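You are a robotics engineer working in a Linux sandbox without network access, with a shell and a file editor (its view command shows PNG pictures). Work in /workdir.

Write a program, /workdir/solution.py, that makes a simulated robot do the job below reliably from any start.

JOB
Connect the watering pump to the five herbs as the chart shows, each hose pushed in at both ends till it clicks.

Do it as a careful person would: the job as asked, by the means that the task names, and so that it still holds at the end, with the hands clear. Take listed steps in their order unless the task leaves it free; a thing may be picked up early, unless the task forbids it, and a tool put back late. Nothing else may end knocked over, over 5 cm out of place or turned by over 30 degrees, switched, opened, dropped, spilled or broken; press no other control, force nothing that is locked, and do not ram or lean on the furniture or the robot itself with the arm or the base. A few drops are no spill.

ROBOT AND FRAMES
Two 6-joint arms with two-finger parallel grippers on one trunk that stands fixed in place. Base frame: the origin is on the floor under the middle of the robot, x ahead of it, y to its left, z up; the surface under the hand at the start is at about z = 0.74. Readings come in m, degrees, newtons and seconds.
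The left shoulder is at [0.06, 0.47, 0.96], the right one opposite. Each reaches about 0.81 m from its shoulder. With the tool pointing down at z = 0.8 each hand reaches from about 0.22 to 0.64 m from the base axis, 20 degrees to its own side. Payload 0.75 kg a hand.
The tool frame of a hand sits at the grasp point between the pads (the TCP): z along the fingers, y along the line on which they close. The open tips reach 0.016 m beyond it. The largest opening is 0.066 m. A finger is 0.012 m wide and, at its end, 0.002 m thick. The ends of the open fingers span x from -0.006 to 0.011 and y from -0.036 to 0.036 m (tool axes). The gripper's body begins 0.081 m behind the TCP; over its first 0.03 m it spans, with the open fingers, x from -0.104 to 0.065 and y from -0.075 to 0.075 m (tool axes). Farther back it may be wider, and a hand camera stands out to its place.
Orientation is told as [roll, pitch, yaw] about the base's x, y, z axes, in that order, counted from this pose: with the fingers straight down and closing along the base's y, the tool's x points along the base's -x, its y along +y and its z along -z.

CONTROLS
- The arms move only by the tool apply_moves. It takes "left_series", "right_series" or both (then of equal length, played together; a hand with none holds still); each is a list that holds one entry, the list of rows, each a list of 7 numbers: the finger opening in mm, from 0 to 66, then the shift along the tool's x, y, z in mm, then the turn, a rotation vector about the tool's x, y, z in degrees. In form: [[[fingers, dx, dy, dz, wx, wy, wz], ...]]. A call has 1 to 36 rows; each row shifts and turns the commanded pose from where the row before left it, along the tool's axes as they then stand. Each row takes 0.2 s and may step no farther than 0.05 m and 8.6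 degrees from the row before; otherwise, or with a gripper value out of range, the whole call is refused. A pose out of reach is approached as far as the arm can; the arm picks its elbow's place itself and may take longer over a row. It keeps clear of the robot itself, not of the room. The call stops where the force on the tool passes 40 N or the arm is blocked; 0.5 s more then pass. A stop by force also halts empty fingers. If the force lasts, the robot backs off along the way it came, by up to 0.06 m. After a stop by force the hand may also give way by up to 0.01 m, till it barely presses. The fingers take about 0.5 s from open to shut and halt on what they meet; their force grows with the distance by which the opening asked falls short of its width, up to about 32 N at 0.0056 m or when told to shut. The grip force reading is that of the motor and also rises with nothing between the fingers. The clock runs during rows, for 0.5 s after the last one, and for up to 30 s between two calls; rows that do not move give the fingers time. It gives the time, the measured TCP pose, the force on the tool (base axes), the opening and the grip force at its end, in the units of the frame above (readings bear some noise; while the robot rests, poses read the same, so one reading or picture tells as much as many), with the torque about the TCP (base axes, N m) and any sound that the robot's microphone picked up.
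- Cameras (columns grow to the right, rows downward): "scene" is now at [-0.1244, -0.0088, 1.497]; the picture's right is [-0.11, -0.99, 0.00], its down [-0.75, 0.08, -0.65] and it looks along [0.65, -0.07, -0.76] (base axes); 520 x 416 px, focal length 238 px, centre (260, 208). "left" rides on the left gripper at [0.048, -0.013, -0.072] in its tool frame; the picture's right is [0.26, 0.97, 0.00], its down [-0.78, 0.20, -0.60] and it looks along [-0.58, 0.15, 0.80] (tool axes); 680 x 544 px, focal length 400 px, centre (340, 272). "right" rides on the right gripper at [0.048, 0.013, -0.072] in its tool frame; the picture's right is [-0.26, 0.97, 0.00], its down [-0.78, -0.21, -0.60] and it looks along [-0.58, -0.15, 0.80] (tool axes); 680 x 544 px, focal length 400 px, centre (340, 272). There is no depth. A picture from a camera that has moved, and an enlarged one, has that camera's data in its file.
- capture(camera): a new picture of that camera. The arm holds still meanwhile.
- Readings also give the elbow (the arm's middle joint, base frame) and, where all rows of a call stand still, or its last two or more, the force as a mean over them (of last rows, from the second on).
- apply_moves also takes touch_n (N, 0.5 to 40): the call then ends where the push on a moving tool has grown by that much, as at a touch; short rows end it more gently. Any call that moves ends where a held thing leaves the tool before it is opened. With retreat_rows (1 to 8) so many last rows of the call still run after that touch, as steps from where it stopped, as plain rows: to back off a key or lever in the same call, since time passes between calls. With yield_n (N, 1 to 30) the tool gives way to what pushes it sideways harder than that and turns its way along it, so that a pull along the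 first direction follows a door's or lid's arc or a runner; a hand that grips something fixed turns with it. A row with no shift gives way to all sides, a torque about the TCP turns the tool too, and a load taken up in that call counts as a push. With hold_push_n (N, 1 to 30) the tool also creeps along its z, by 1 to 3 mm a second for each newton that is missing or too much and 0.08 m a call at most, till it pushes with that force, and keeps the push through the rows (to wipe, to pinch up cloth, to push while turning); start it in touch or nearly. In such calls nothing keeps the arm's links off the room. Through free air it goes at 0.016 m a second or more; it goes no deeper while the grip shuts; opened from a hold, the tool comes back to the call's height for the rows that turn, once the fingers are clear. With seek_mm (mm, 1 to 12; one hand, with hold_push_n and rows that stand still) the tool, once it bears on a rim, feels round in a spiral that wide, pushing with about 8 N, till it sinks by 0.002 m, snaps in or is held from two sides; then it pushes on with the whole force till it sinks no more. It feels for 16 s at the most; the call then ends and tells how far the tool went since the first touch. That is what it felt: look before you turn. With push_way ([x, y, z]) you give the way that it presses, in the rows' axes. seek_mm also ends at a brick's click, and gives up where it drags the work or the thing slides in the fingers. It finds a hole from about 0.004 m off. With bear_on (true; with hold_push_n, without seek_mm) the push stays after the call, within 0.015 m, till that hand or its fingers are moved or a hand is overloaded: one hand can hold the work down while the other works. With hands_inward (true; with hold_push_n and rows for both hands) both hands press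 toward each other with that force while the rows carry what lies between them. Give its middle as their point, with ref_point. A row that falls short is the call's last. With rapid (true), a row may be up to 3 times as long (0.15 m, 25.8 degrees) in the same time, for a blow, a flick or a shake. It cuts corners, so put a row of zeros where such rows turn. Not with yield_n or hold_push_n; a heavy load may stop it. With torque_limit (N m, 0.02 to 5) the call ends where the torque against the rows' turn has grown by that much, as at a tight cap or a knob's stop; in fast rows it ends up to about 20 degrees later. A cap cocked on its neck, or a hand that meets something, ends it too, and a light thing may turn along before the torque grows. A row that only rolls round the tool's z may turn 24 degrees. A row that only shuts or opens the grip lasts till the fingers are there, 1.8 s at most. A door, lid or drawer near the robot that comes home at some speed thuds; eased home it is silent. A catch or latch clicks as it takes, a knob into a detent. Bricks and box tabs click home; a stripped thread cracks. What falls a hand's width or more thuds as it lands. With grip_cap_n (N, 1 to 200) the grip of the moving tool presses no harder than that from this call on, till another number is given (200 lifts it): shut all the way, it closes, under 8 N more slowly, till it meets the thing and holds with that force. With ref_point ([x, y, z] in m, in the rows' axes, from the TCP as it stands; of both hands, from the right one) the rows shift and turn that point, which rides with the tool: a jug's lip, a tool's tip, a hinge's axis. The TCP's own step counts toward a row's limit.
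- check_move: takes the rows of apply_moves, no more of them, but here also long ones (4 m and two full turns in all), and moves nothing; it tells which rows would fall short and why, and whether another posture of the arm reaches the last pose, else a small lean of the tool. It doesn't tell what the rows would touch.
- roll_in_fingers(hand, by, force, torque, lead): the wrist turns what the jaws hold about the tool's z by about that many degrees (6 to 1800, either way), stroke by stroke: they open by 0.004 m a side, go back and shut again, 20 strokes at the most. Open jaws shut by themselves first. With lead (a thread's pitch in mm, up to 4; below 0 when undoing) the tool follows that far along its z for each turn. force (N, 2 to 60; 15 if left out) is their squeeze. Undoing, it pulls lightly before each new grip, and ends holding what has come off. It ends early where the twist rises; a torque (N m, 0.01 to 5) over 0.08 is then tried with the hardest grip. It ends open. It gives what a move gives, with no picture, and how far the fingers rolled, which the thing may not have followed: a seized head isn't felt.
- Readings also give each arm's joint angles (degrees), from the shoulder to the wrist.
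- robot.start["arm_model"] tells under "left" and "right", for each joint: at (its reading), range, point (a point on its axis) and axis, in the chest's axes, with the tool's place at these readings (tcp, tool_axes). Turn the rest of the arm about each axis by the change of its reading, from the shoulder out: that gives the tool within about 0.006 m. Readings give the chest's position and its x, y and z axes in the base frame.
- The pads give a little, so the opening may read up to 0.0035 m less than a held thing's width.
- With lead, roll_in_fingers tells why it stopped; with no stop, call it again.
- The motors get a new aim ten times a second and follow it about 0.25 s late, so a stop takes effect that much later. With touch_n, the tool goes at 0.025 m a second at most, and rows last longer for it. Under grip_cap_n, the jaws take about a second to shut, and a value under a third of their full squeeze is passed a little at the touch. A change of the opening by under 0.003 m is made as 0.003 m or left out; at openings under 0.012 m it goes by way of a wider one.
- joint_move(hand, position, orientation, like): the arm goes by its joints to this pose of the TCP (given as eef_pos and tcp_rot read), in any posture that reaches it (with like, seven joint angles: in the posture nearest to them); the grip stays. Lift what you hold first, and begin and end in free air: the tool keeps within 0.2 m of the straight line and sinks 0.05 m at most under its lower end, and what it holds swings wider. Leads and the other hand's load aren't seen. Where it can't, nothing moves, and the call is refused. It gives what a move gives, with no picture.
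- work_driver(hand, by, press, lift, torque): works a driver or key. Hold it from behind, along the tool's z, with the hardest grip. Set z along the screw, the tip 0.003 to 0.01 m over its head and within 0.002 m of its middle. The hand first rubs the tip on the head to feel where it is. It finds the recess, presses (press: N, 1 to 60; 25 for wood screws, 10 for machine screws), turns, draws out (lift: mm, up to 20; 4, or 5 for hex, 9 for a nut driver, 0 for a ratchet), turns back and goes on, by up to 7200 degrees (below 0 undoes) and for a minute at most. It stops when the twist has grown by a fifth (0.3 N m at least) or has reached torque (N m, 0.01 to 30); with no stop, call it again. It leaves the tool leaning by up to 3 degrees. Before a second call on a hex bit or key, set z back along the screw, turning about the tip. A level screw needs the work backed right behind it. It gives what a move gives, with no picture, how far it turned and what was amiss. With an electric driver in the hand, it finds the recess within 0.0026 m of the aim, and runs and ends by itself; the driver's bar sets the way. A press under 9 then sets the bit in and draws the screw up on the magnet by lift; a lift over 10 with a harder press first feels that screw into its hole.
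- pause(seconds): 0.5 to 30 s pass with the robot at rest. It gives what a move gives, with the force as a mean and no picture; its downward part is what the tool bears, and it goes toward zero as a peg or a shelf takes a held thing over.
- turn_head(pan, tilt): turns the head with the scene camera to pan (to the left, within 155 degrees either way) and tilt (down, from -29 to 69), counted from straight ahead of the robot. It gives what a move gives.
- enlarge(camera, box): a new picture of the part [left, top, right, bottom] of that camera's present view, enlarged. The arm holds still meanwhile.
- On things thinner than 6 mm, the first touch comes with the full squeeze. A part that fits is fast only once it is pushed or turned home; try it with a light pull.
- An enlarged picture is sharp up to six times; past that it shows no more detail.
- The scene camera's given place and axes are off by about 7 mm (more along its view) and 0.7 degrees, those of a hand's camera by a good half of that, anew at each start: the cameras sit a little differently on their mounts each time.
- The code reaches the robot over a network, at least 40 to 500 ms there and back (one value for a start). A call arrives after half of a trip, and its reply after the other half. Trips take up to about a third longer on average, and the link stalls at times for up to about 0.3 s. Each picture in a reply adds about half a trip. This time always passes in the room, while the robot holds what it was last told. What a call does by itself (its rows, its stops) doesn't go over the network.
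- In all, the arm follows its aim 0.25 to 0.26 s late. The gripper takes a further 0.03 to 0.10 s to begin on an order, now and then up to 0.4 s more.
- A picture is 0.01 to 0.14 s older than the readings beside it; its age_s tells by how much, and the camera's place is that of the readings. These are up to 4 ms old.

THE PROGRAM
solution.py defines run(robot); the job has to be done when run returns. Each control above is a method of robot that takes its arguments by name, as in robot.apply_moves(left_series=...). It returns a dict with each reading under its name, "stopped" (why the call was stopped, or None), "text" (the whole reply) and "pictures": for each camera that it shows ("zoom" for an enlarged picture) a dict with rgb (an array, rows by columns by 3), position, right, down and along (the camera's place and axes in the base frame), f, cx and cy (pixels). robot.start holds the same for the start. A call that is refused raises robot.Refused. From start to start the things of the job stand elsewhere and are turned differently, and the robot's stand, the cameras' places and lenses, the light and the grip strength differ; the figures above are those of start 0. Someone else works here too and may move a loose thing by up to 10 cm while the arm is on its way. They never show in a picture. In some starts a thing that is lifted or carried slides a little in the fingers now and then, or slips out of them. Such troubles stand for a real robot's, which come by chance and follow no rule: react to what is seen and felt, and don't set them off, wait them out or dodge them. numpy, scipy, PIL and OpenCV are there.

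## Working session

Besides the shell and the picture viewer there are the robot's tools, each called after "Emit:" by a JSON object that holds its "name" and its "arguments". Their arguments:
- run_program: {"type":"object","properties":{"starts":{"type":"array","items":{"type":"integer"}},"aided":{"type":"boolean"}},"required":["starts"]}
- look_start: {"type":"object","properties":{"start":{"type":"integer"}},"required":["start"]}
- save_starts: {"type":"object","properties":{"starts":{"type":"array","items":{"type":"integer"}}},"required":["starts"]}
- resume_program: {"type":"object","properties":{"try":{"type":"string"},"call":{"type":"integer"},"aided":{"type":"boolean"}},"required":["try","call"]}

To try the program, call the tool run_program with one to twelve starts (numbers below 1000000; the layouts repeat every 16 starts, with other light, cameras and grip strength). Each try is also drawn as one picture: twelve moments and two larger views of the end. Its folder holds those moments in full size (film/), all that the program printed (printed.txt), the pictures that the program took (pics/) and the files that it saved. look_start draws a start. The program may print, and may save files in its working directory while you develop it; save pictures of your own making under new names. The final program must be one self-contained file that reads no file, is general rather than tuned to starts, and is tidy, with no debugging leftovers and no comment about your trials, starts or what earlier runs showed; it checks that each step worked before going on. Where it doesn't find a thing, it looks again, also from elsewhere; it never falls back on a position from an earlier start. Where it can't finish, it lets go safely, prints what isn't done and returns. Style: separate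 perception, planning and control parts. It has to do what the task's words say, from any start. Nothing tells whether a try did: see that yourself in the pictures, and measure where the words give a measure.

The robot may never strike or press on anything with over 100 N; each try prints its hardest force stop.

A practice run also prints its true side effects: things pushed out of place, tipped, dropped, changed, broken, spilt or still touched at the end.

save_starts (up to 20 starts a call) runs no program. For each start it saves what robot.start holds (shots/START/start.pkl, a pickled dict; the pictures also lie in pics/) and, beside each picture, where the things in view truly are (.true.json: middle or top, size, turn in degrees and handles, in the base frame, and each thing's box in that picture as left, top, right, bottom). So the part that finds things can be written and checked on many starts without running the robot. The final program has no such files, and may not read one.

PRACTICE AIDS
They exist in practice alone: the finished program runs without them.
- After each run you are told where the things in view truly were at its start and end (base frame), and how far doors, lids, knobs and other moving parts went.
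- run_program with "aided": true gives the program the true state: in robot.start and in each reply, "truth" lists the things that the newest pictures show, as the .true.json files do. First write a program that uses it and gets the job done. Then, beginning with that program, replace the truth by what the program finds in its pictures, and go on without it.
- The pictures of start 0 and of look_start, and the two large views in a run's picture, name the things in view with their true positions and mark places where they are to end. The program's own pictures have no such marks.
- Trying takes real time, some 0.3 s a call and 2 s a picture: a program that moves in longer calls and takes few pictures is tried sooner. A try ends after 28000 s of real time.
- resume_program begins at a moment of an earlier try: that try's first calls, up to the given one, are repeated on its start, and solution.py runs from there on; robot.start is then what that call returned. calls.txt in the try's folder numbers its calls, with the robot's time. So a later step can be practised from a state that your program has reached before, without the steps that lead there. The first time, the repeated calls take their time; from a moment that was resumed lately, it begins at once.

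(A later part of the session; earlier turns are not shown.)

View /workdir/dev/m.png

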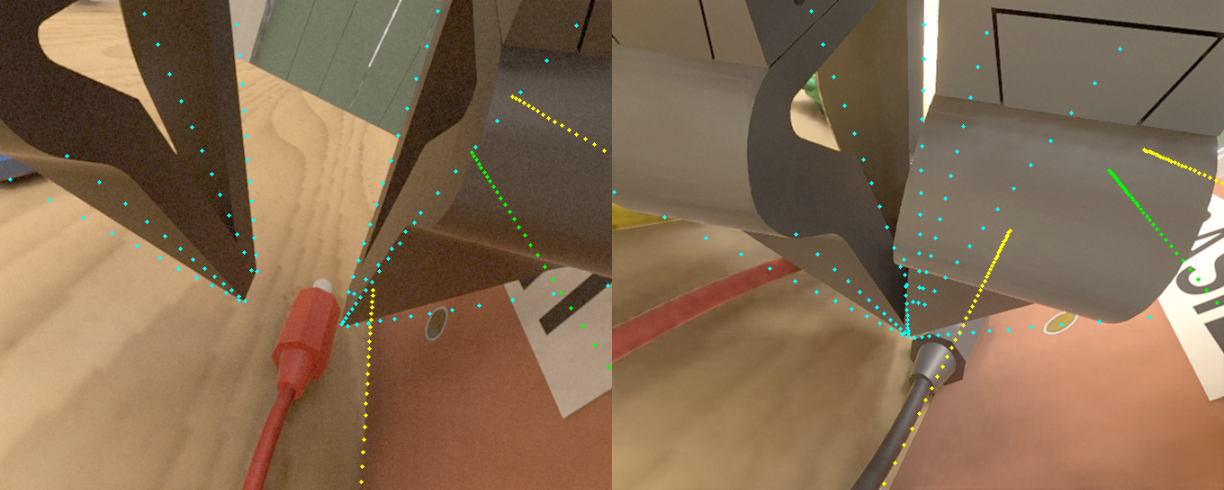

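```bash
cd /workdir/dev; wc -l src/*; cat build.py; cat src/00_head.py src/10_model.py src/20_view.py
```

```text
  133 src/00_head.py
  138 src/10_model.py
  105 src/20_view.py
  125 src/30_calib.py
  119 src/40_sockets.py
  274 src/50_plugs.py
  111 src/55_chart.py
  303 src/60_plan.py
  162 src/70_control.py
  449 src/80_job.py
   46 src/99_dbg.py
 1965 total
# build.py [dev|final|exp.py]
import glob,sys,re
mode=sys.argv[1] if len(sys.argv)>1 else ''
parts=[open(f).read() for f in sorted(glob.glob('/workdir/dev/src/*.py'))]
src=''.join(parts)
open('/workdir/dev/sol.py','w').write(src)
if mode=='final':
    src=''.join(l for p in parts if not p.startswith('#DBGFILE') for l in p.splitlines(True) if not l.rstrip().endswith('#DBG'))
    open('/workdir/solution.py','w').write(src)
elif mode=='dev': open('/workdir/solution.py','w').write(src)
elif mode: open('/workdir/solution.py','w').write(src+open(mode).read())
"""Connect the watering pump to the five herbs as the chart shows.

The hand cameras first calibrate both arms on the wood grain of the table, then
find the sockets and read the chart.  Each plug is picked up, measured between
the fingers, lined up with its socket and pushed in till it clicks.

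Parts: geometry, arm model, perception, planning, control, the job.
Lengths are in metres and angles in radians unless a name says otherwise.
"""
import itertools
import re
from collections import Counter
from dataclasses import dataclass, field, replace
from functools import cached_property, partial

import cv2
import numpy as np
from scipy import ndimage
from scipy.cluster.hierarchy import fclusterdata
from scipy.optimize import least_squares, linear_sum_assignment
from scipy.spatial.transform import Rotation

HANDS = ("left", "right")
SIDE = {"left": 1.0, "right": -1.0}
OTHER = {"left": "right", "right": "left"}
AHEAD, LEFT, UP = np.eye(3)
TABLE_Z = 0.74

# A plug along its axis, counted from the middle of its body toward its tip.
BODY_HALF, BODY_R = 0.013, 0.008
TIP_END, TIP_R = 0.025, 0.0035
CONE_END, CONE_R = -0.024, (0.005, 0.0032)
HOSE_LENGTH, HOSE_R = 0.51, 0.003
SEATED_DEPTH = TIP_END - BODY_HALF

# The fronts of the pump and the planters.
SOCKET_Z, SOCKET_R = TABLE_Z + 0.040, 0.0038
OUTLET_PITCH = 0.036
PUMP_MARGIN, PLANTER_MARGIN = 0.028, 0.052
FRONT_TOP, LEAVES_TOP = TABLE_Z + 0.090, TABLE_Z + 0.200
LABEL_RISE, LABEL_SIZE = 0.032, (0.080, 0.026)
NUMBER_RISE, NUMBER_SIZE = 0.026, (0.026, 0.028)

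# The gripper in its tool axes: the corners of the finger on the side of +y when shut, at three levels,
# and the low and high corners of its rail, its motor, its bracket and its camera.
FINGER_END = np.array([0.0035, 0.0, 0.0164])
FINGER = np.array([[[-0.0015, 0.0, 0.0164], [0.0085, 0.0, 0.0164], [0.0085, 0.0017, 0.0164], [-0.0015, 0.0017, 0.0164]],
                   [[-0.025, 0.0057, -0.045], [0.025, 0.0057, -0.045], [0.025, 0.028, -0.045], [-0.025, 0.028, -0.045]],
                   [[-0.018, 0.006, -0.072], [0.018, 0.006, -0.072], [0.018, 0.028, -0.072], [-0.018, 0.028, -0.072]]])
GRIPPER_BOXES = np.array([[[-0.021, -0.076, -0.098], [0.018, 0.076, -0.072]],
                          [[-0.04, -0.03, -0.17], [0.03, 0.03, -0.098]],
                          [[-0.104, -0.022, -0.135], [-0.04, 0.022, -0.098]],
                          [[0.042, -0.028, -0.09], [0.066, 0.028, -0.068]]])
WIDE_OPEN = 0.066

# The robot's own platform, just behind the table's edge.
PLATFORM_X, PLATFORM_Z = 0.17, 0.83


# =============================================================== geometry

DOWNWARD = np.diag([-1.0, 1.0, -1.0])


def unit(v):
    return v / np.linalg.norm(v, axis=-1, keepdims=True)


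def turn(rotvec):
    """The rotation matrix of a rotation vector."""
    return cv2.Rodrigues(np.asarray(rotvec, float))[0]


def rotvec(matrix):
    return Rotation.from_matrix(matrix).as_rotvec()


def nearest_rotation(matrix):
    u, _, vt = np.linalg.svd(matrix)
    return u @ vt


def tool_rotation(roll_deg, pitch_deg, yaw_deg):
    """The tool's axes (as columns) for an orientation as the robot tells it."""
    return Rotation.from_euler("xyz", [roll_deg, pitch_deg, yaw_deg], degrees=True).as_matrix() @ DOWNWARD


def heading(yaw):
    return np.array([np.cos(yaw), np.sin(yaw), 0.0])


def grid(*axes):
    return np.array(list(itertools.product(*axes)))


def yaw_of(direction):
    return float(np.arctan2(direction[1], direction[0]))


@dataclass
class Pose:
    p: np.ndarray
    R: np.ndarray

    def to_world(self, points):
        return np.asarray(points) @ self.R.T + self.p

    def to_local(self, points):
        return (np.asarray(points) - self.p) @ self.R

    def shifted(self, shift):
        return Pose(self.p + shift, self.R)

    def moved(self, shift):
        """Shifted along its own axes."""
        return Pose(self.to_world(shift), self.R)

    def __matmul__(self, other):
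        return Pose(self.to_world(other.p), self.R @ other.R)

    def inverse(self):
        return Pose(-self.p @ self.R, self.R.T)

    def toward(self, other, share):
        """The pose that lies this share of the way to another."""
        return Pose(self.p + share * (other.p - self.p), self.R @ turn(share * rotvec(self.R.T @ other.R)))

    def steps_to(self, other, step, step_turn):
        far = np.linalg.norm(other.p - self.p) / step
        turned = np.linalg.norm(rotvec(self.R.T @ other.R)) / step_turn
        count = max(1, int(np.ceil(max(far, turned))))
        return [self.toward(other, (i + 1) / count) for i in range(count)]


# ============================================================== arm model

JOINTS = [0, 1, 3, 4, 5, 6]


def camera_pose(picture):
    axes = np.stack([picture["right"], picture["down"], picture["along"]], axis=1)
    return Pose(np.array(picture["position"], float), nearest_rotation(axes))


class ArmModel:
    """One arm's kinematics, both as its motors read it and as it truly stands.

    `error` holds what the readings leave out: six joint offsets, the tilt and
    shift of the arm's foot, the shift and turn of the camera on its mount, and
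    the shift of the fingers.
    """
    OFFSET, FOOT_TILT, FOOT_SHIFT, CAMERA_SHIFT, CAMERA_TURN, FINGER_SHIFT = (
        slice(0, 6), slice(6, 8), slice(8, 11), slice(11, 14), slice(14, 17), slice(17, 20))
    ERROR_SPREAD = np.array([0.035] * 6 + [0.008] * 2 + [0.0015] * 3 + [0.004] * 3 + [0.007] * 3 + [0.001] * 3)
    EASY_REACH, LIMIT_MARGIN, LEAST_BEND = 0.585, np.radians(4), np.radians(9)

    def __init__(self, start, hand):
        told = start["arm_model"][hand]
        chest = np.array(start["chest position"], float)
        self.hand = hand
        self.home = np.radians(told["at"])[JOINTS]
        self.limits = np.radians(told["range"])[JOINTS]
        self.points = np.array(told["point"])[JOINTS] + chest
        self.axes = unit(np.array(told["axis"])[JOINTS])
        self.tool = Pose(told["tcp"] + chest, nearest_rotation(np.array(told["tool_axes"]).T))
        camera = camera_pose(start["pictures"][hand])
        self.mount = Pose(self.tool.to_local(camera.p), self.tool.R.T @ camera.R)
        self.error = np.zeros(len(self.ERROR_SPREAD))

    def chain(self, q):
        """The tool's pose as read, and a point on each joint's axis, and these axes."""
        rotation, shift = np.eye(3), np.zeros(3)
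        points, axes = np.empty((6, 3)), np.empty((6, 3))
        for i in range(6):
            points[i], axes[i] = rotation @ self.points[i] + shift, rotation @ self.axes[i]
            rotation = rotation @ turn(self.axes[i] * (q[i] - self.home[i]))
            shift = points[i] - rotation @ self.points[i]
        return Pose(rotation @ self.tool.p + shift, rotation @ self.tool.R), points, axes

    def read_pose(self, q):
        return self.chain(q)[0]

    def jacobian(self, q):
        pose, points, axes = self.chain(q)
        return np.vstack([np.cross(axes, pose.p - points).T, axes.T])

    def solve_read(self, goal, seed, damping=1e-6):
        """The joint readings nearest to `seed` at which the tool reads `goal`."""
        q = np.array(seed, float)
        for _ in range(25):
            pose, points, axes = self.chain(q)
            miss = np.r_[goal.p - pose.p, rotvec(goal.R @ pose.R.T)]
            if np.abs(miss).max() < 2e-6:
                break
            jac = np.vstack([np.cross(axes, pose.p - points).T, axes.T])
            step = np.linalg.solve(jac.T @ jac + damping * np.eye(6), jac.T @ miss)
            q += step * min(1.0, 0.3 / max(np.abs(step).max(), 1e-9))
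        return q

    def foot(self):
        tilt = turn(np.r_[self.error[self.FOOT_TILT], 0.0])
        return Pose(self.points[1] - tilt @ self.points[1] + self.error[self.FOOT_SHIFT], tilt)

    def true_pose(self, q):
        pose, foot = self.read_pose(q + self.error[self.OFFSET]), self.foot()
        return Pose(foot.to_world(pose.to_world(self.error[self.FINGER_SHIFT])), foot.R @ pose.R)

    def solve_true(self, goal, seed):
        """The joint readings nearest to `seed` at which the tool truly stands at `goal`."""
        foot, offset = self.foot(), self.error[self.OFFSET]
        place = foot.to_local(goal.to_world(-self.error[self.FINGER_SHIFT]))
        return self.solve_read(Pose(place, foot.R.T @ goal.R), seed + offset) - offset

    def place_point(self, q, point_of, place):
        """Turn the first three joints till a point of the arm is at a place."""
        q = np.array(q, float)
        for _ in range(20):
            pose, points, axes = self.chain(q)
            point = point_of(pose, points)
            if np.linalg.norm(place - point) < 1e-4:
                break
            jac = np.cross(axes[:3], point - points[:3]).T
            step = np.linalg.solve(jac.T @ jac + 1e-5 * np.eye(3), jac.T @ (place - point))
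            q[:3] += step * min(1.0, 0.4 / np.abs(step).max())
        return q

    def wrist(self, tool):
        return tool.to_world(self.tool.to_local(self.points[4]))

    def stretch(self, tool):
        return float(np.linalg.norm(self.wrist(tool) - self.points[1]))

    def posture(self, goal):
        """The joint readings, with the elbow up and the wrist bent down, for a true pose; None out of easy reach."""
        wrist = self.wrist(goal)
        out = wrist - self.points[1]
        if self.stretch(goal) > self.EASY_REACH or np.hypot(*out[:2]) < 0.15:
            return None
        swing = (yaw_of(out) - yaw_of(self.points[4] - self.points[1])) * np.sign(self.axes[0, 2])
        q = self.place_point(np.r_[self.home[0] + swing, 0.6, 1.6, 0, 0, 0], lambda _, points: points[4], wrist)
        straight, _, axes = self.chain(q)
        frame = nearest_rotation(np.stack([axes[3], axes[4], np.cross(axes[3], axes[4])], axis=1))
        bend = Rotation.from_matrix(frame.T @ goal.R @ straight.R.T @ frame).as_euler("XYX")
        q[3:] = bend * [1, 1, np.sign(axes[3] @ axes[5])]
        q = self.solve_true(goal, q - self.error[self.OFFSET])
        within = (q > self.limits[:, 0] + self.LIMIT_MARGIN) & (q < self.limits[:, 1] - self.LIMIT_MARGIN)
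        reached = np.linalg.norm(self.true_pose(q).p - goal.p) < 1e-3
        return q if reached and within.all() and q[4] > self.LEAST_BEND else None

    def path(self, start, end, step):
        """Postures from one to another: the tool goes straight while the wrist's joints turn evenly."""
        first, last = self.read_pose(start), self.read_pose(end)
        turned = max(np.abs(end - start).max(), np.linalg.norm(rotvec(first.R.T @ last.R)))
        count = int(np.ceil(max(np.linalg.norm(last.p - first.p) / step, turned / np.radians(7), 1)))
        return [self.place_point(start + share * (end - start), lambda pose, _: pose.p,
                                 first.p + share * (last.p - first.p))
                for share in np.arange(1, count) / count] + [end]

    def true_mount(self):
        place = self.mount.p + self.error[self.CAMERA_SHIFT] - self.error[self.FINGER_SHIFT]
        return Pose(place, turn(self.error[self.CAMERA_TURN]) @ self.mount.R)

    def true_camera(self, q):
        tool, mount = self.true_pose(q), self.true_mount()
        return Pose(tool.to_world(mount.p), tool.R @ mount.R)

    def joints_of_picture(self, picture, seed):
        camera = camera_pose(picture)
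        rotation = camera.R @ self.mount.R.T
        return self.solve_read(Pose(camera.p - rotation @ self.mount.p, rotation), seed, damping=1e-4)


# ================================================= perception: pictures

class View:
    """A picture from a hand's camera, placed by the arm's model."""

    def __init__(self, model, picture, seed, opening=WIDE_OPEN):
        self.model = model
        self.rgb = np.ascontiguousarray(picture["rgb"])
        self.f = float(picture["f"])
        self.centre = np.array([picture["cx"], picture["cy"]], float) - 0.5
        self.q = model.joints_of_picture(picture, seed)
        self.opening = opening
        self.place()

    def place(self):
        self.tool, self.camera = self.model.true_pose(self.q), self.model.true_camera(self.q)

    @cached_property
    def clear(self):
        """One where the hand's own fingers are not in the picture."""
        mask = np.ones(self.rgb.shape[:2], np.uint8)
        for side, levels in itertools.product((1, -1), (FINGER[:2], FINGER[1:])):
            corners = (levels.reshape(-1, 3) + [0, self.opening / 2, 0]) * [1, side, 1]
            hull = cv2.convexHull(self.project(self.tool.to_world(corners)).astype(np.float32))
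            cv2.fillConvexPoly(mask, np.round(hull).astype(np.int32), 0)
        return mask

    @cached_property
    def colours(self):
        return colour_maps(self)

    @cached_property
    def shades(self):
        """The picture with equal steps for equal ratios of light, in the shade as in the open."""
        return np.log(cv2.GaussianBlur(self.rgb.astype(np.float32), (0, 0), 0.9) + 10.0)

    def project(self, points):
        local = self.camera.to_local(points)
        return self.centre + self.f * local[..., :2] / np.maximum(local[..., 2:], 1e-4)

    def rays(self, pixels):
        flat = (np.asarray(pixels, float) - self.centre) / self.f
        return unit(np.concatenate([flat, np.ones_like(flat[..., :1])], axis=-1)) @ self.camera.R.T

    def on_plane(self, pixels, origin, normal):
        rays = self.rays(pixels)
        return self.camera.p + rays * ((origin - self.camera.p) @ normal / (rays @ normal))[..., None]

    def on_level(self, pixels, z):
        return self.on_plane(pixels, z * UP, UP)

    def sample(self, image, points):
        """The values of an image of this view at a grid of points in the room."""
        return read(image, self.project(points))

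    def shows(self, points):
        return bool(self.sample(self.clear, points[None]).all())

    def flatten(self, sheet):
        """The picture as it falls on a sheet, and where on the sheet it shows anything."""
        return self.sample(self.rgb, sheet.points), self.sample(self.clear * 255, sheet.points) == 255


class Sheet:
    """A rectangle in the room with a grid of pixels on it."""

    def __init__(self, corner, right, down, size, pixel):
        self.corner, self.right, self.down, self.pixel = corner, right, down, pixel
        self.shape = (int(round(size[1] / pixel)), int(round(size[0] / pixel)))
        rows, columns = np.indices(self.shape)
        self.points = self.at(np.stack([columns, rows], axis=-1)).astype(np.float32)

    def at(self, pixels):
        pixels = np.asarray(pixels, float) * self.pixel
        return self.corner + pixels[..., :1] * self.right + pixels[..., 1:] * self.down

    def pixels(self, points):
        shift = np.asarray(points) - self.corner
        return np.stack([shift @ self.right, shift @ self.down], axis=-1) / self.pixel


def table_sheet(z, pixel):
    """The part of the table before the robot, seen from above."""
    return Sheet(np.array([0.66, 0.66, z]), np.array([0.0, -1.0, 0.0]), np.array([-1.0, 0.0, 0.0]),
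                 (1.32, 0.52), pixel)


def disc(diameter):
    size = int(round(diameter)) | 1
    return cv2.getStructuringElement(cv2.MORPH_ELLIPSE, (size, size))


def grey(rgb):
    return cv2.cvtColor(rgb, cv2.COLOR_RGB2GRAY)


def read(image, pixels):
    """The values of an image at a grid of pixels; zero outside it."""
    return cv2.remap(image, np.clip(pixels, -9999, 9999).astype(np.float32), None, cv2.INTER_LINEAR)


def bilinear(image, pixels):
    return ndimage.map_coordinates(image, [pixels[..., 1], pixels[..., 0]], order=1, mode="nearest")
```

```bash
cd /workdir/dev; cat src/60_plan.py src/70_control.py
```

```text
# =============================================================== planning

PICK_OPENING, NEAR_OPENING, RELEASE_OPENING = 0.027, 0.019, 0.023
PUSHING_TILTS = (27, 22)
HOVER = np.array([0.015, 0.0, -0.07])
STANDOFF = 0.036
SELF_MARGIN = 0.007


def edge_points(corners, spacing):
    """Points along the lines between all the corners."""
    return np.vstack([np.linspace(a, b, int(np.linalg.norm(b - a) / spacing) + 2)
                      for a, b in itertools.combinations(corners, 2) if np.linalg.norm(b - a) > 1e-6])


FINGER_CLOUD = np.vstack([edge_points(FINGER[:, corner], 0.004) for corner in range(4)])
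HOUSING_CLOUD = np.vstack([edge_points(grid(*box.T), 0.025) for box in GRIPPER_BOXES])


def both_fingers(points, opening):
    opened = points + opening / 2 * LEFT
    return np.vstack([opened, opened * [1, -1, 1]])


def box_distance(points, low, high):
    beyond = np.maximum(low - points, points - high)
    return float((np.linalg.norm(np.maximum(beyond, 0), axis=1) + np.minimum(beyond.max(axis=1), 0)).min())


def gripper_points(tool, opening):
    return tool.to_world(np.vstack([both_fingers(FINGER_CLOUD, opening), HOUSING_CLOUD]))


def platform_distance(points):
    return box_distance(points, np.array([-1, -1, 0]), np.array([PLATFORM_X, 1, PLATFORM_Z]))


def plug_distance(points, pose):
    local = pose.to_local(points)
    across = np.hypot(local[:, 1], local[:, 2])
    body = np.hypot(np.maximum(np.abs(local[:, 0]) - BODY_HALF, 0), np.maximum(across - BODY_R, 0))
    ends = np.hypot(np.maximum(np.abs(local[:, 0]) - TIP_END, 0), np.maximum(across - TIP_R, 0))
    return float(np.minimum(body, ends).min())


@dataclass
class Bench:
    """What is known to stand and lie on the table."""
    outlets: list
    herbs: list
    chart: dict = field(default_factory=dict)
    loose: list = field(default_factory=list)
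    seated: dict = field(default_factory=dict)

    def front_gap(self, places):
        """How far before the nearest front each place lies."""
        gaps = []
        for socket in self.outlets + self.herbs:
            local = socket.pose.to_local(places)
            gaps.append(np.hypot(np.maximum(-local[..., 0], 0), np.maximum(np.abs(local[..., 1]) - socket.margin, 0)))
        return np.min(gaps, axis=0)

    def floor(self, places):
        """Whether a plug could lie at each place."""
        return (places[..., 0] > PLATFORM_X) & (self.front_gap(places) > 0.002)

    def note(self, plugs):
        """Take in plugs that were just seen; each replaces the nearest one that is too many or too close."""
        for plug in sorted(plugs, key=lambda plug: plug.quality):
            alike = sorted((other for other in self.loose if other.colour == plug.colour),
                           key=lambda other: np.linalg.norm(other.pose.p - plug.pose.p))
            count = len(alike) + list(self.seated.values()).count(plug.colour)
            if alike and (count >= 2 or np.linalg.norm(alike[0].pose.p - plug.pose.p) < 0.04):
                self.loose.remove(alike[0])
            elif count >= 2:
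                continue
            self.loose.append(plug)

    def plug_for(self, colour, socket):
        """The loose plug for a socket; of two, the left one goes to the left socket."""
        side = np.sign(sum(socket.pose.p[1] - end.pose.p[1] for end in self.chart[colour]))
        return max((plug for plug in self.loose if plug.colour == colour),
                   key=lambda plug: side * plug.pose.p[1], default=None)

    def open_ends(self):
        """The colours and sockets that the chart asks for and that are not joined yet."""
        return [(colour, socket) for colour, ends in self.chart.items() for socket in ends if socket not in self.seated]

    def anchor(self, colour):
        """Where the hose of this colour leaves a socket, if it does."""
        return next((socket.plug_pose(SEATED_DEPTH).to_world(CONE_END * AHEAD)
                     for socket, seated in self.seated.items() if seated == colour), None)

    def clearance(self, tool, opening, but=None, top=FRONT_TOP):
        """How far the gripper keeps from the platform, the fronts up to a height, and all plugs but one."""
        points = gripper_points(tool, opening)
        gaps = [platform_distance(points)]
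        gaps += [box_distance(socket.pose.to_local(points), np.array([0, -socket.margin - 0.002, -1]),
                              np.array([0.2, socket.margin + 0.002, top - SOCKET_Z]))
                 for socket in self.outlets + self.herbs if np.linalg.norm((socket.pose.p - tool.p)[:2]) < 0.3]
        plugs = [plug.pose for plug in self.loose if plug is not but]
        plugs += [socket.plug_pose(SEATED_DEPTH) for socket in self.seated]
        return min(gaps + [plug_distance(points, pose) for pose in plugs if np.linalg.norm(pose.p - tool.p) < 0.12])


def strain(model, tool):
    """How awkward a pose is for an arm: zero when easy, infinite when out of reach."""
    q = model.posture(tool)
    if q is None:
        return np.inf
    return max(0.0, model.stretch(tool) - 0.54) / 0.03 + max(0.0, 25 - np.degrees(q[4])) / 8


def crowding(gap):
    return np.inf if gap < 0.0015 else max(0.0, 0.008 - gap) / 0.003


@dataclass
class Grasp:
    """A way to take a lying plug: the fingers tilted toward its tip, and rolled about its axis."""
    hand: str
    tilt_deg: float
    roll_deg: float
    backward: bool = False
    along: float = 0.0
    depth: float = 0.0055

    def tool(self, plug_pose, opening):
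        """The tool's pose with the fingers as far down the plug's sides as the table lets them at this opening."""
        rotation = plug_pose.R @ turn(np.radians(self.roll_deg) * AHEAD) @ tool_rotation(
            0, -self.tilt_deg, 180 * self.backward)
        tool = Pose(plug_pose.to_world(self.along * AHEAD), rotation).moved([0, 0, self.depth] - FINGER_END)
        lowest = tool.to_world(both_fingers(FINGER[0], opening))[:, 2].min()
        return tool.moved([0, 0, min(0.0, (TABLE_Z + 0.0012 - lowest) / rotation[2, 2])])

    def held(self, plug_pose):
        """The plug's pose in the tool's axes once it is taken."""
        rolled = Pose(plug_pose.p, plug_pose.R @ turn(np.radians(self.roll_deg) * AHEAD))
        return self.tool(plug_pose, 2 * BODY_R).inverse() @ rolled

    def cost(self, model, bench, plug):
        tool = self.tool(plug.pose, PICK_OPENING)
        cost = crowding(bench.clearance(tool, PICK_OPENING, but=plug)) + (self.roll_deg / 12) ** 2
        for pose in (tool, tool.moved(HOVER)):
            cost += strain(model, pose) / 2 if np.isfinite(cost) else 0.0
        if np.isfinite(cost):
            as_read = model.read_pose(model.posture(tool))
            cost += crowding(platform_distance(gripper_points(as_read, PICK_OPENING)) - SELF_MARGIN)
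        return cost


def best_roll(model, bench, socket, held, but=None):
    """The cost of pushing a held plug into a socket, and the roll about its axis that is best for this."""
    options, lever = [(np.inf, 0.0)], abs(socket.pose.to_local(model.points[1])[1])
    for roll in np.radians([0, 8, -8, 16, -16, 24, -24, 32, -32]):
        seated, before = (socket.plug_pose(depth, roll) @ held.inverse() for depth in (SEATED_DEPTH, -STANDOFF))
        cost = (roll / 0.3) ** 2 + max(0.0, lever - 0.45) / 0.03
        if cost < min(options)[0]:
            cost += crowding(bench.clearance(seated, RELEASE_OPENING, but) + 0.002)
            options.append((cost + max(strain(model, seated), strain(model, before)), roll))
    return min(options)


def approach(model, socket, held, roll, depth):
    """The tool's pose with a held plug's tip at a depth in a socket, or before it.

    The way curves in from one side, so that even the first joint keeps turning one way.
    """
    tool = socket.plug_pose(depth, roll) @ held.inverse()
    side = np.sign((model.wrist(socket.plug_pose(0.0, roll) @ held.inverse()) - model.points[1]) @ socket.pose.R[:, 1])
    return tool.shifted(side * 0.008 * (min(depth, 0.0) / STANDOFF) ** 2 * socket.pose.R[:, 1])


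def fit_to_push(held):
    """Whether a plug sits in the fingers so that it can be pushed into a socket."""
    tilt_deg = np.degrees(np.arctan2(held.R[2, 0], -held.R[0, 0]))
    along, _, depth = held.to_local(FINGER_END) * [1, 1, -1]
    return 16 < tilt_deg < 40 and -0.009 < along < 0.007 and -0.001 < abs(depth) < 0.012


def direct_grasps(models, bench, plug, socket):
    """The grasps with which a plug can go straight on into a socket, each with its cost, the best first."""
    options = []
    for hand, tilt in itertools.product(HANDS, PUSHING_TILTS):
        push = best_roll(models[hand], bench, socket, Grasp(hand, tilt, 0).held(plug.pose), but=plug)[0]
        for roll in (0, 10, -10, 18, -18) if np.isfinite(push) else ():
            grasp = Grasp(hand, tilt, roll)
            options.append((push + grasp.cost(models[hand], bench, plug) + (PUSHING_TILTS[0] - tilt) / 5, grasp))
    return sorted((option for option in options if np.isfinite(option[0])), key=lambda option: option[0])


def rough_grasps(models, bench, plug, tilts=(25, 12, 0, -12), rolls=(0, 12, -12, 22, -22, 32, -32, 42, -42)):
    """The grasps that are good enough to lay a plug elsewhere, the best first."""
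    grasps = itertools.starmap(Grasp, itertools.product(HANDS, tilts, rolls, (False, True)))
    options = [(grasp.cost(models[grasp.hand], bench, plug) + grasp.backward, grasp) for grasp in grasps]
    return sorted((option for option in options if np.isfinite(option[0])), key=lambda option: option[0])


def resting_place(models, bench, hand, held, plug, socket, onward):
    """The tool's pose to lay a held plug where it is easy to take on to its socket, or None.

    `onward` tells how much it counts to get nearer to the socket, against staying near.
    """
    anchor, places = bench.anchor(plug.colour), []
    others = np.array([other.pose.p for other in bench.loose if other is not plug] + [np.zeros(3)])
    for x, y, yaw in grid(np.arange(0.28, 0.46, 0.025), np.arange(-0.5, 0.5, 0.025), np.radians([0, 25, -25, 50, -50])):
        pose = lying([x, y, TABLE_Z + BODY_R + 0.001], yaw_of(plug.axis) + yaw)
        room = np.linalg.norm(others - pose.p, axis=1).min()
        if room > 0.045 and bench.front_gap(pose.p) > (0.11 if bench.seated else 0.07) and (
                anchor is None or np.linalg.norm(anchor - pose.p) < HOSE_LENGTH - 0.06):
            way = np.linalg.norm(pose.p - plug.pose.p) + onward * np.linalg.norm(pose.p - socket.pose.p)
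            places.append((way / 0.04 + abs(yaw) * 2 + max(0.0, 0.08 - room) / 0.015, pose))
    pushers = [other for other in HANDS if np.isfinite(best_roll(
        models[other], bench, socket, Grasp(other, PUSHING_TILTS[0], 0).held(plug.pose), but=plug)[0])]
    options = []
    for cost, pose in sorted(places, key=lambda place: place[0])[:150]:
        if options and cost > min(option[0] for option in options):
            break
        laid = Plug(plug.colour, pose, 1.0)
        tool = pose @ held.inverse()
        cost += strain(models[hand], tool) + crowding(bench.clearance(tool, PICK_OPENING, but=plug))
        if np.isfinite(cost):
            retakes = [Grasp(other, PUSHING_TILTS[0], 0).cost(models[other], bench, laid) for other in pushers]
            options.append((cost + 2 * min(retakes + [6.0]), tool))
    return min(options, key=lambda option: option[0])[1] if options else None


def tug_shift(bench, piece, end):
    """How to move a piece of a hose so that its end, which lies at a place, is drawn toward the open table."""
    middle = (PLATFORM_X + bench.outlets[0].pose.p[0]) / 2
    shift = np.clip(middle - piece.pose.p[0], -0.1, 0.1) * AHEAD + 0.04 * unit((piece.pose.p - end) * [1, 1, 0])
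    anchor = bench.anchor(piece.colour)
    if anchor is not None and np.linalg.norm(piece.pose.p - anchor) > HOSE_LENGTH / 2:
        outward = unit((piece.pose.p - anchor) * [1, 1, 0])
        shift -= max(0.0, shift @ outward) * outward
    return shift


def route(model, bench, start, goal, opening, step):
    """Postures from one to a pose, by a way high enough to keep clear; None if there is none."""
    end = model.posture(goal)
    if end is None:
        return None

    def gap(q):
        return bench.clearance(model.true_pose(q), opening, top=LEAVES_TOP)

    ways = []
    for lift in (0.0, 0.03, 0.06, 0.1, 0.15):
        stops = [start]
        for pose in (model.true_pose(start), goal) if lift else ():
            stops.append(model.posture(pose.shifted(lift * (UP + 0.5 * np.sign(0.33 - pose.p[0]) * AHEAD))))
        stops = [q for q in stops if q is not None] + [end]
        way = [q for first, last in zip(stops, stops[1:]) for q in model.path(first, last, step)]
        ways.append((min(map(gap, way)), way))
        if ways[-1][0] >= min(0.015, gap(start) - 0.002, gap(end) - 0.002):
            return way
    return max(ways, key=lambda option: option[0])[1]


def viewpoints(model, bench, place, distance, slopes, orientations):
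    """Poses of the tool from which its camera sees a place clear of the fingers, at these slopes from its axis."""
    sight = model.true_mount().to_world(distance * unit(np.array([SIDE[model.hand] * slopes[0], slopes[1], 1.0])))
    for orientation in orientations:
        rotation = tool_rotation(*orientation)
        tool = Pose(place - rotation @ sight, rotation)
        if np.isfinite(strain(model, tool)) and bench.clearance(tool, WIDE_OPEN, top=LEAVES_TOP) > 0.015:
            yield tool


def likely_place(bench, colour, socket):
    """Where the loose plug for a socket is likeliest to lie."""
    known, anchor = bench.plug_for(colour, socket), bench.anchor(colour)
    place = known.pose.p if known else socket.pose.to_world([-0.12, 0, TABLE_Z - SOCKET_Z])
    if anchor is not None and np.linalg.norm(place - anchor) > HOSE_LENGTH:
        place = (anchor + HOSE_LENGTH * unit(place - anchor)) * [1, 1, 0] + TABLE_Z * UP
    return place


def search_places(bench, colour, socket, sides):
    """Where to look for a plug, the likeliest place first, each with the number of sides to look from."""
    likely, anchor = likely_place(bench, colour, socket), bench.anchor(colour)
    spread = grid([0.25, bench.outlets[0].pose.p[0] - 0.07], np.arange(-0.525, 0.55, 0.15), [TABLE_Z])
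    spread = [place for place in spread if anchor is None or np.linalg.norm(place - anchor) < HOSE_LENGTH + 0.1]
    return [(likely, 3)] + [(place, sides) for place in sorted(spread, key=lambda p: np.linalg.norm(p - likely))]


def next_ends(bench):
    """The open ends in a good order.

    A hose that is begun is finished first. Then come the hoses that lie nearest to the fronts, before
    others hang over them; and of each hose first the end that drags its other plug less.
    """
    def rank(end):
        colour, socket = end
        plugs = [plug for plug in bench.loose if plug.colour == colour]
        others = [plug for plug in plugs if plug is not bench.plug_for(colour, socket)]
        return (bench.anchor(colour) is None, min([bench.front_gap(plug.pose.p) for plug in plugs] + [1.0]), colour,
                sum(np.linalg.norm(plug.pose.p - socket.pose.p) for plug in others))

    return sorted(bench.open_ends(), key=rank)


# ================================================================ control

class Setback(Exception):
    """A step did not work out."""


class Impasse(Setback):
    """A step cannot work out as long as things lie as they do."""


def pose_of(reading, hand):
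    return Pose(np.array(reading[hand + "_eef_pos"], float), tool_rotation(*reading[hand + "_tcp_rot"]))


class Arm:
    """Brings one hand to true poses, in spite of its soft and sticky joints.

    A joint rests below its aim by its `sag`, and stays behind by half its `slack` more, whichever way it goes.
    """
    STIFFNESS = np.array([80.0, 215.0, 215.0, 84.0, 160.0, 9.5])
    USUAL_SLACK = np.radians([0.4, 1.2, 0.8, 0.1, 0.1, 0.1])
    FIRST_JOINT_TORQUE = 8.0

    def __init__(self, robot, model):
        self.robot, self.model, self.hand = robot, model, model.hand
        self.opening, self.bias = WIDE_OPEN, np.zeros(3)
        self.sag, self.slack, self.way = np.zeros(6), self.USUAL_SLACK, np.zeros(6)
        self.held, self.clicked = None, False
        self.note(robot.start)
        self.take_command()

    def call(self, control, **arguments):
        """Use one of the robot's controls, and listen for a plug that snaps home or pops out."""
        try:
            reply = getattr(self.robot, control)(**arguments)
        except self.robot.Refused as refusal:
            raise Setback(f"the robot refused: {refusal}") from refusal
        for sound in re.findall("snap|pop", " ".join(re.findall("heard.*", reply["text"]))):
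            self.clicked = sound == "snap"
        odd(control, reply)  #DBG
        return reply

    def note(self, reading):
        self.reading = reading
        angles = np.radians(reading[self.hand + "_joint angles"])[JOINTS]
        self.q = self.model.solve_read(pose_of(reading, self.hand).shifted(self.bias), angles, damping=1e-4)
        self.width = reading[self.hand + "_grip_width"]

    def take_command(self):
        self.command, self.aim = self.model.read_pose(self.q), self.q

    @property
    def pose(self):
        return self.model.true_pose(self.q)

    def rows(self, poses):
        """The rows that lead the command through poses (None stands still), as fine as the robot takes them; and their end."""
        rows, at = [], self.command
        for pose in poses:
            pose = pose or at
            shift = np.round(1000 * at.to_local(pose.p), 1)
            turned = np.round(np.degrees(rotvec(at.R.T @ pose.R)), 2)
            rows.append([1000 * self.opening, *shift.tolist(), *turned.tolist()])
            at = at @ Pose(shift / 1000, turn(np.radians(turned)))
        return rows, at

    def play(self, aims, rest=0):
        """Send the joints' aim through these postures, then wait some rows."""
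        poses = [self.command]
        for aim in aims:
            poses += poses[-1].steps_to(self.model.read_pose(aim), 0.045, np.radians(8))
        poses = poses[1:] + [None] * rest
        for first in range(0, len(poses), 36):
            rows, end = self.rows(poses[first:first + 36])
            self.note(self.call("apply_moves", **{self.hand + "_series": [rows]}))
            if self.reading["stopped"]:
                self.take_command()
                raise Setback(f"the {self.hand} arm stopped: {self.reading['stopped']}")
            self.command, self.aim = end, self.model.solve_read(end, aims[-1] if aims else self.aim)

    @property
    def lag(self):
        return self.sag + self.way * self.slack / 2

    def lever(self):
        return np.linalg.norm(self.model.jacobian(self.q)[:3], axis=0) + 0.03

    def learn_sag(self, before):
        """Correct the sag by what the joints show that moved or fell behind; small misses are mostly jitter."""
        miss, lever = self.aim - self.q - self.lag, self.lever()
        telling = (self.way * (self.q - before) * lever > 0.0005) | (self.way * miss > 0)
        self.sag = self.sag + telling * miss * np.minimum(1.0, 0.35 + np.abs(miss) * lever / 0.004)

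    def measure_slack(self):
        lags, middle = [], self.aim
        for way in (1, -1):
            for degrees in (1.5, 2.0, 2.5):
                self.play([middle + way * np.radians(degrees)], rest=1)
                lags.append(way * (self.aim - self.q))
        dbg("slack", np.round(np.degrees(2 * np.mean(lags, axis=0)), 2).tolist())  #DBG
        self.slack = np.clip(2 * np.mean(lags, axis=0), 0.5 * self.USUAL_SLACK, 2 * self.USUAL_SLACK)

    def can_follow(self, postures):
        """Whether the robot would go through these postures without meeting itself."""
        rows, _ = self.rows(self.model.read_pose(q + self.sag) for q in postures)
        reply = self.call("check_move", **{self.hand + "_series": [rows]})
        dbg("check", reply["text"][:300]) if "every row is in reach" not in reply["text"] else 0  #DBG
        return "every row is in reach" in reply["text"]

    def follow(self, postures):
        """Travel through postures."""
        before = ([self.q] + postures)[-2]
        self.way = np.sign(postures[-1] - before)
        lags = np.linspace(self.aim - self.q, self.lag, len(postures) + 1)[1:]
        self.play([q + lag for q, lag in zip(postures, lags)])
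        lag = self.aim - self.q
        self.sag = np.clip(self.sag, lag - self.slack / 2, lag + self.slack / 2)
        self.learn_sag(np.where(np.abs(postures[-1] - before) > self.slack, before, self.q))

    def glide(self, goal, step=0.006):
        """Go straight to a near pose, with each joint aimed past its slack."""
        before = self.q
        wanted = self.model.solve_true(goal, before)
        self.way = np.where(np.abs(wanted - before) * self.lever() > 0.0012, np.sign(wanted - before), self.way)
        self.play([q + self.lag for q in self.model.path(before, wanted, step)], rest=1)
        self.learn_sag(before)

    def settle(self, goal, within, rounds=4):
        for _ in range(rounds):
            self.glide(goal)
            if np.linalg.norm(self.pose.p - goal.p) < within:
                break

    def press(self, goal, force, point):
        """Aim at a pose, and so far past it that a force acts at a point.

        What would overload the first joint is taken off it by pressing a little to one side as well.
        """
        wanted = self.model.solve_true(goal, self.q)
        torques, sideways = (self.model.jacobian(wanted).T @ np.r_[f, np.cross(point - goal.p, f)] for f in (force, LEFT))
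        excess = torques[0] - np.clip(torques[0], -self.FIRST_JOINT_TORQUE, self.FIRST_JOINT_TORQUE)
        torques -= excess / sideways[0] * sideways
        self.play(list(np.linspace(self.aim, wanted + self.lag + torques / self.STIFFNESS, 4)[1:]))

    def relax(self):
        """Stop pressing on what the hand touches."""
        for _ in range(2):
            self.play([(self.aim + self.q + self.sag) / 2, self.q + self.sag], rest=1)

    def grip(self, opening):
        self.opening = opening
        self.play([], rest=4)

    def look(self):
        picture = self.call("capture", camera=self.hand)
        view = View(self.model, picture["pictures"][self.hand], self.q, self.width)
        view.truth = picture.get("truth")  #DBG
        self.bias = self.model.read_pose(view.q).p - pose_of(self.reading, self.hand).p
        self.q = view.q
        return view
```

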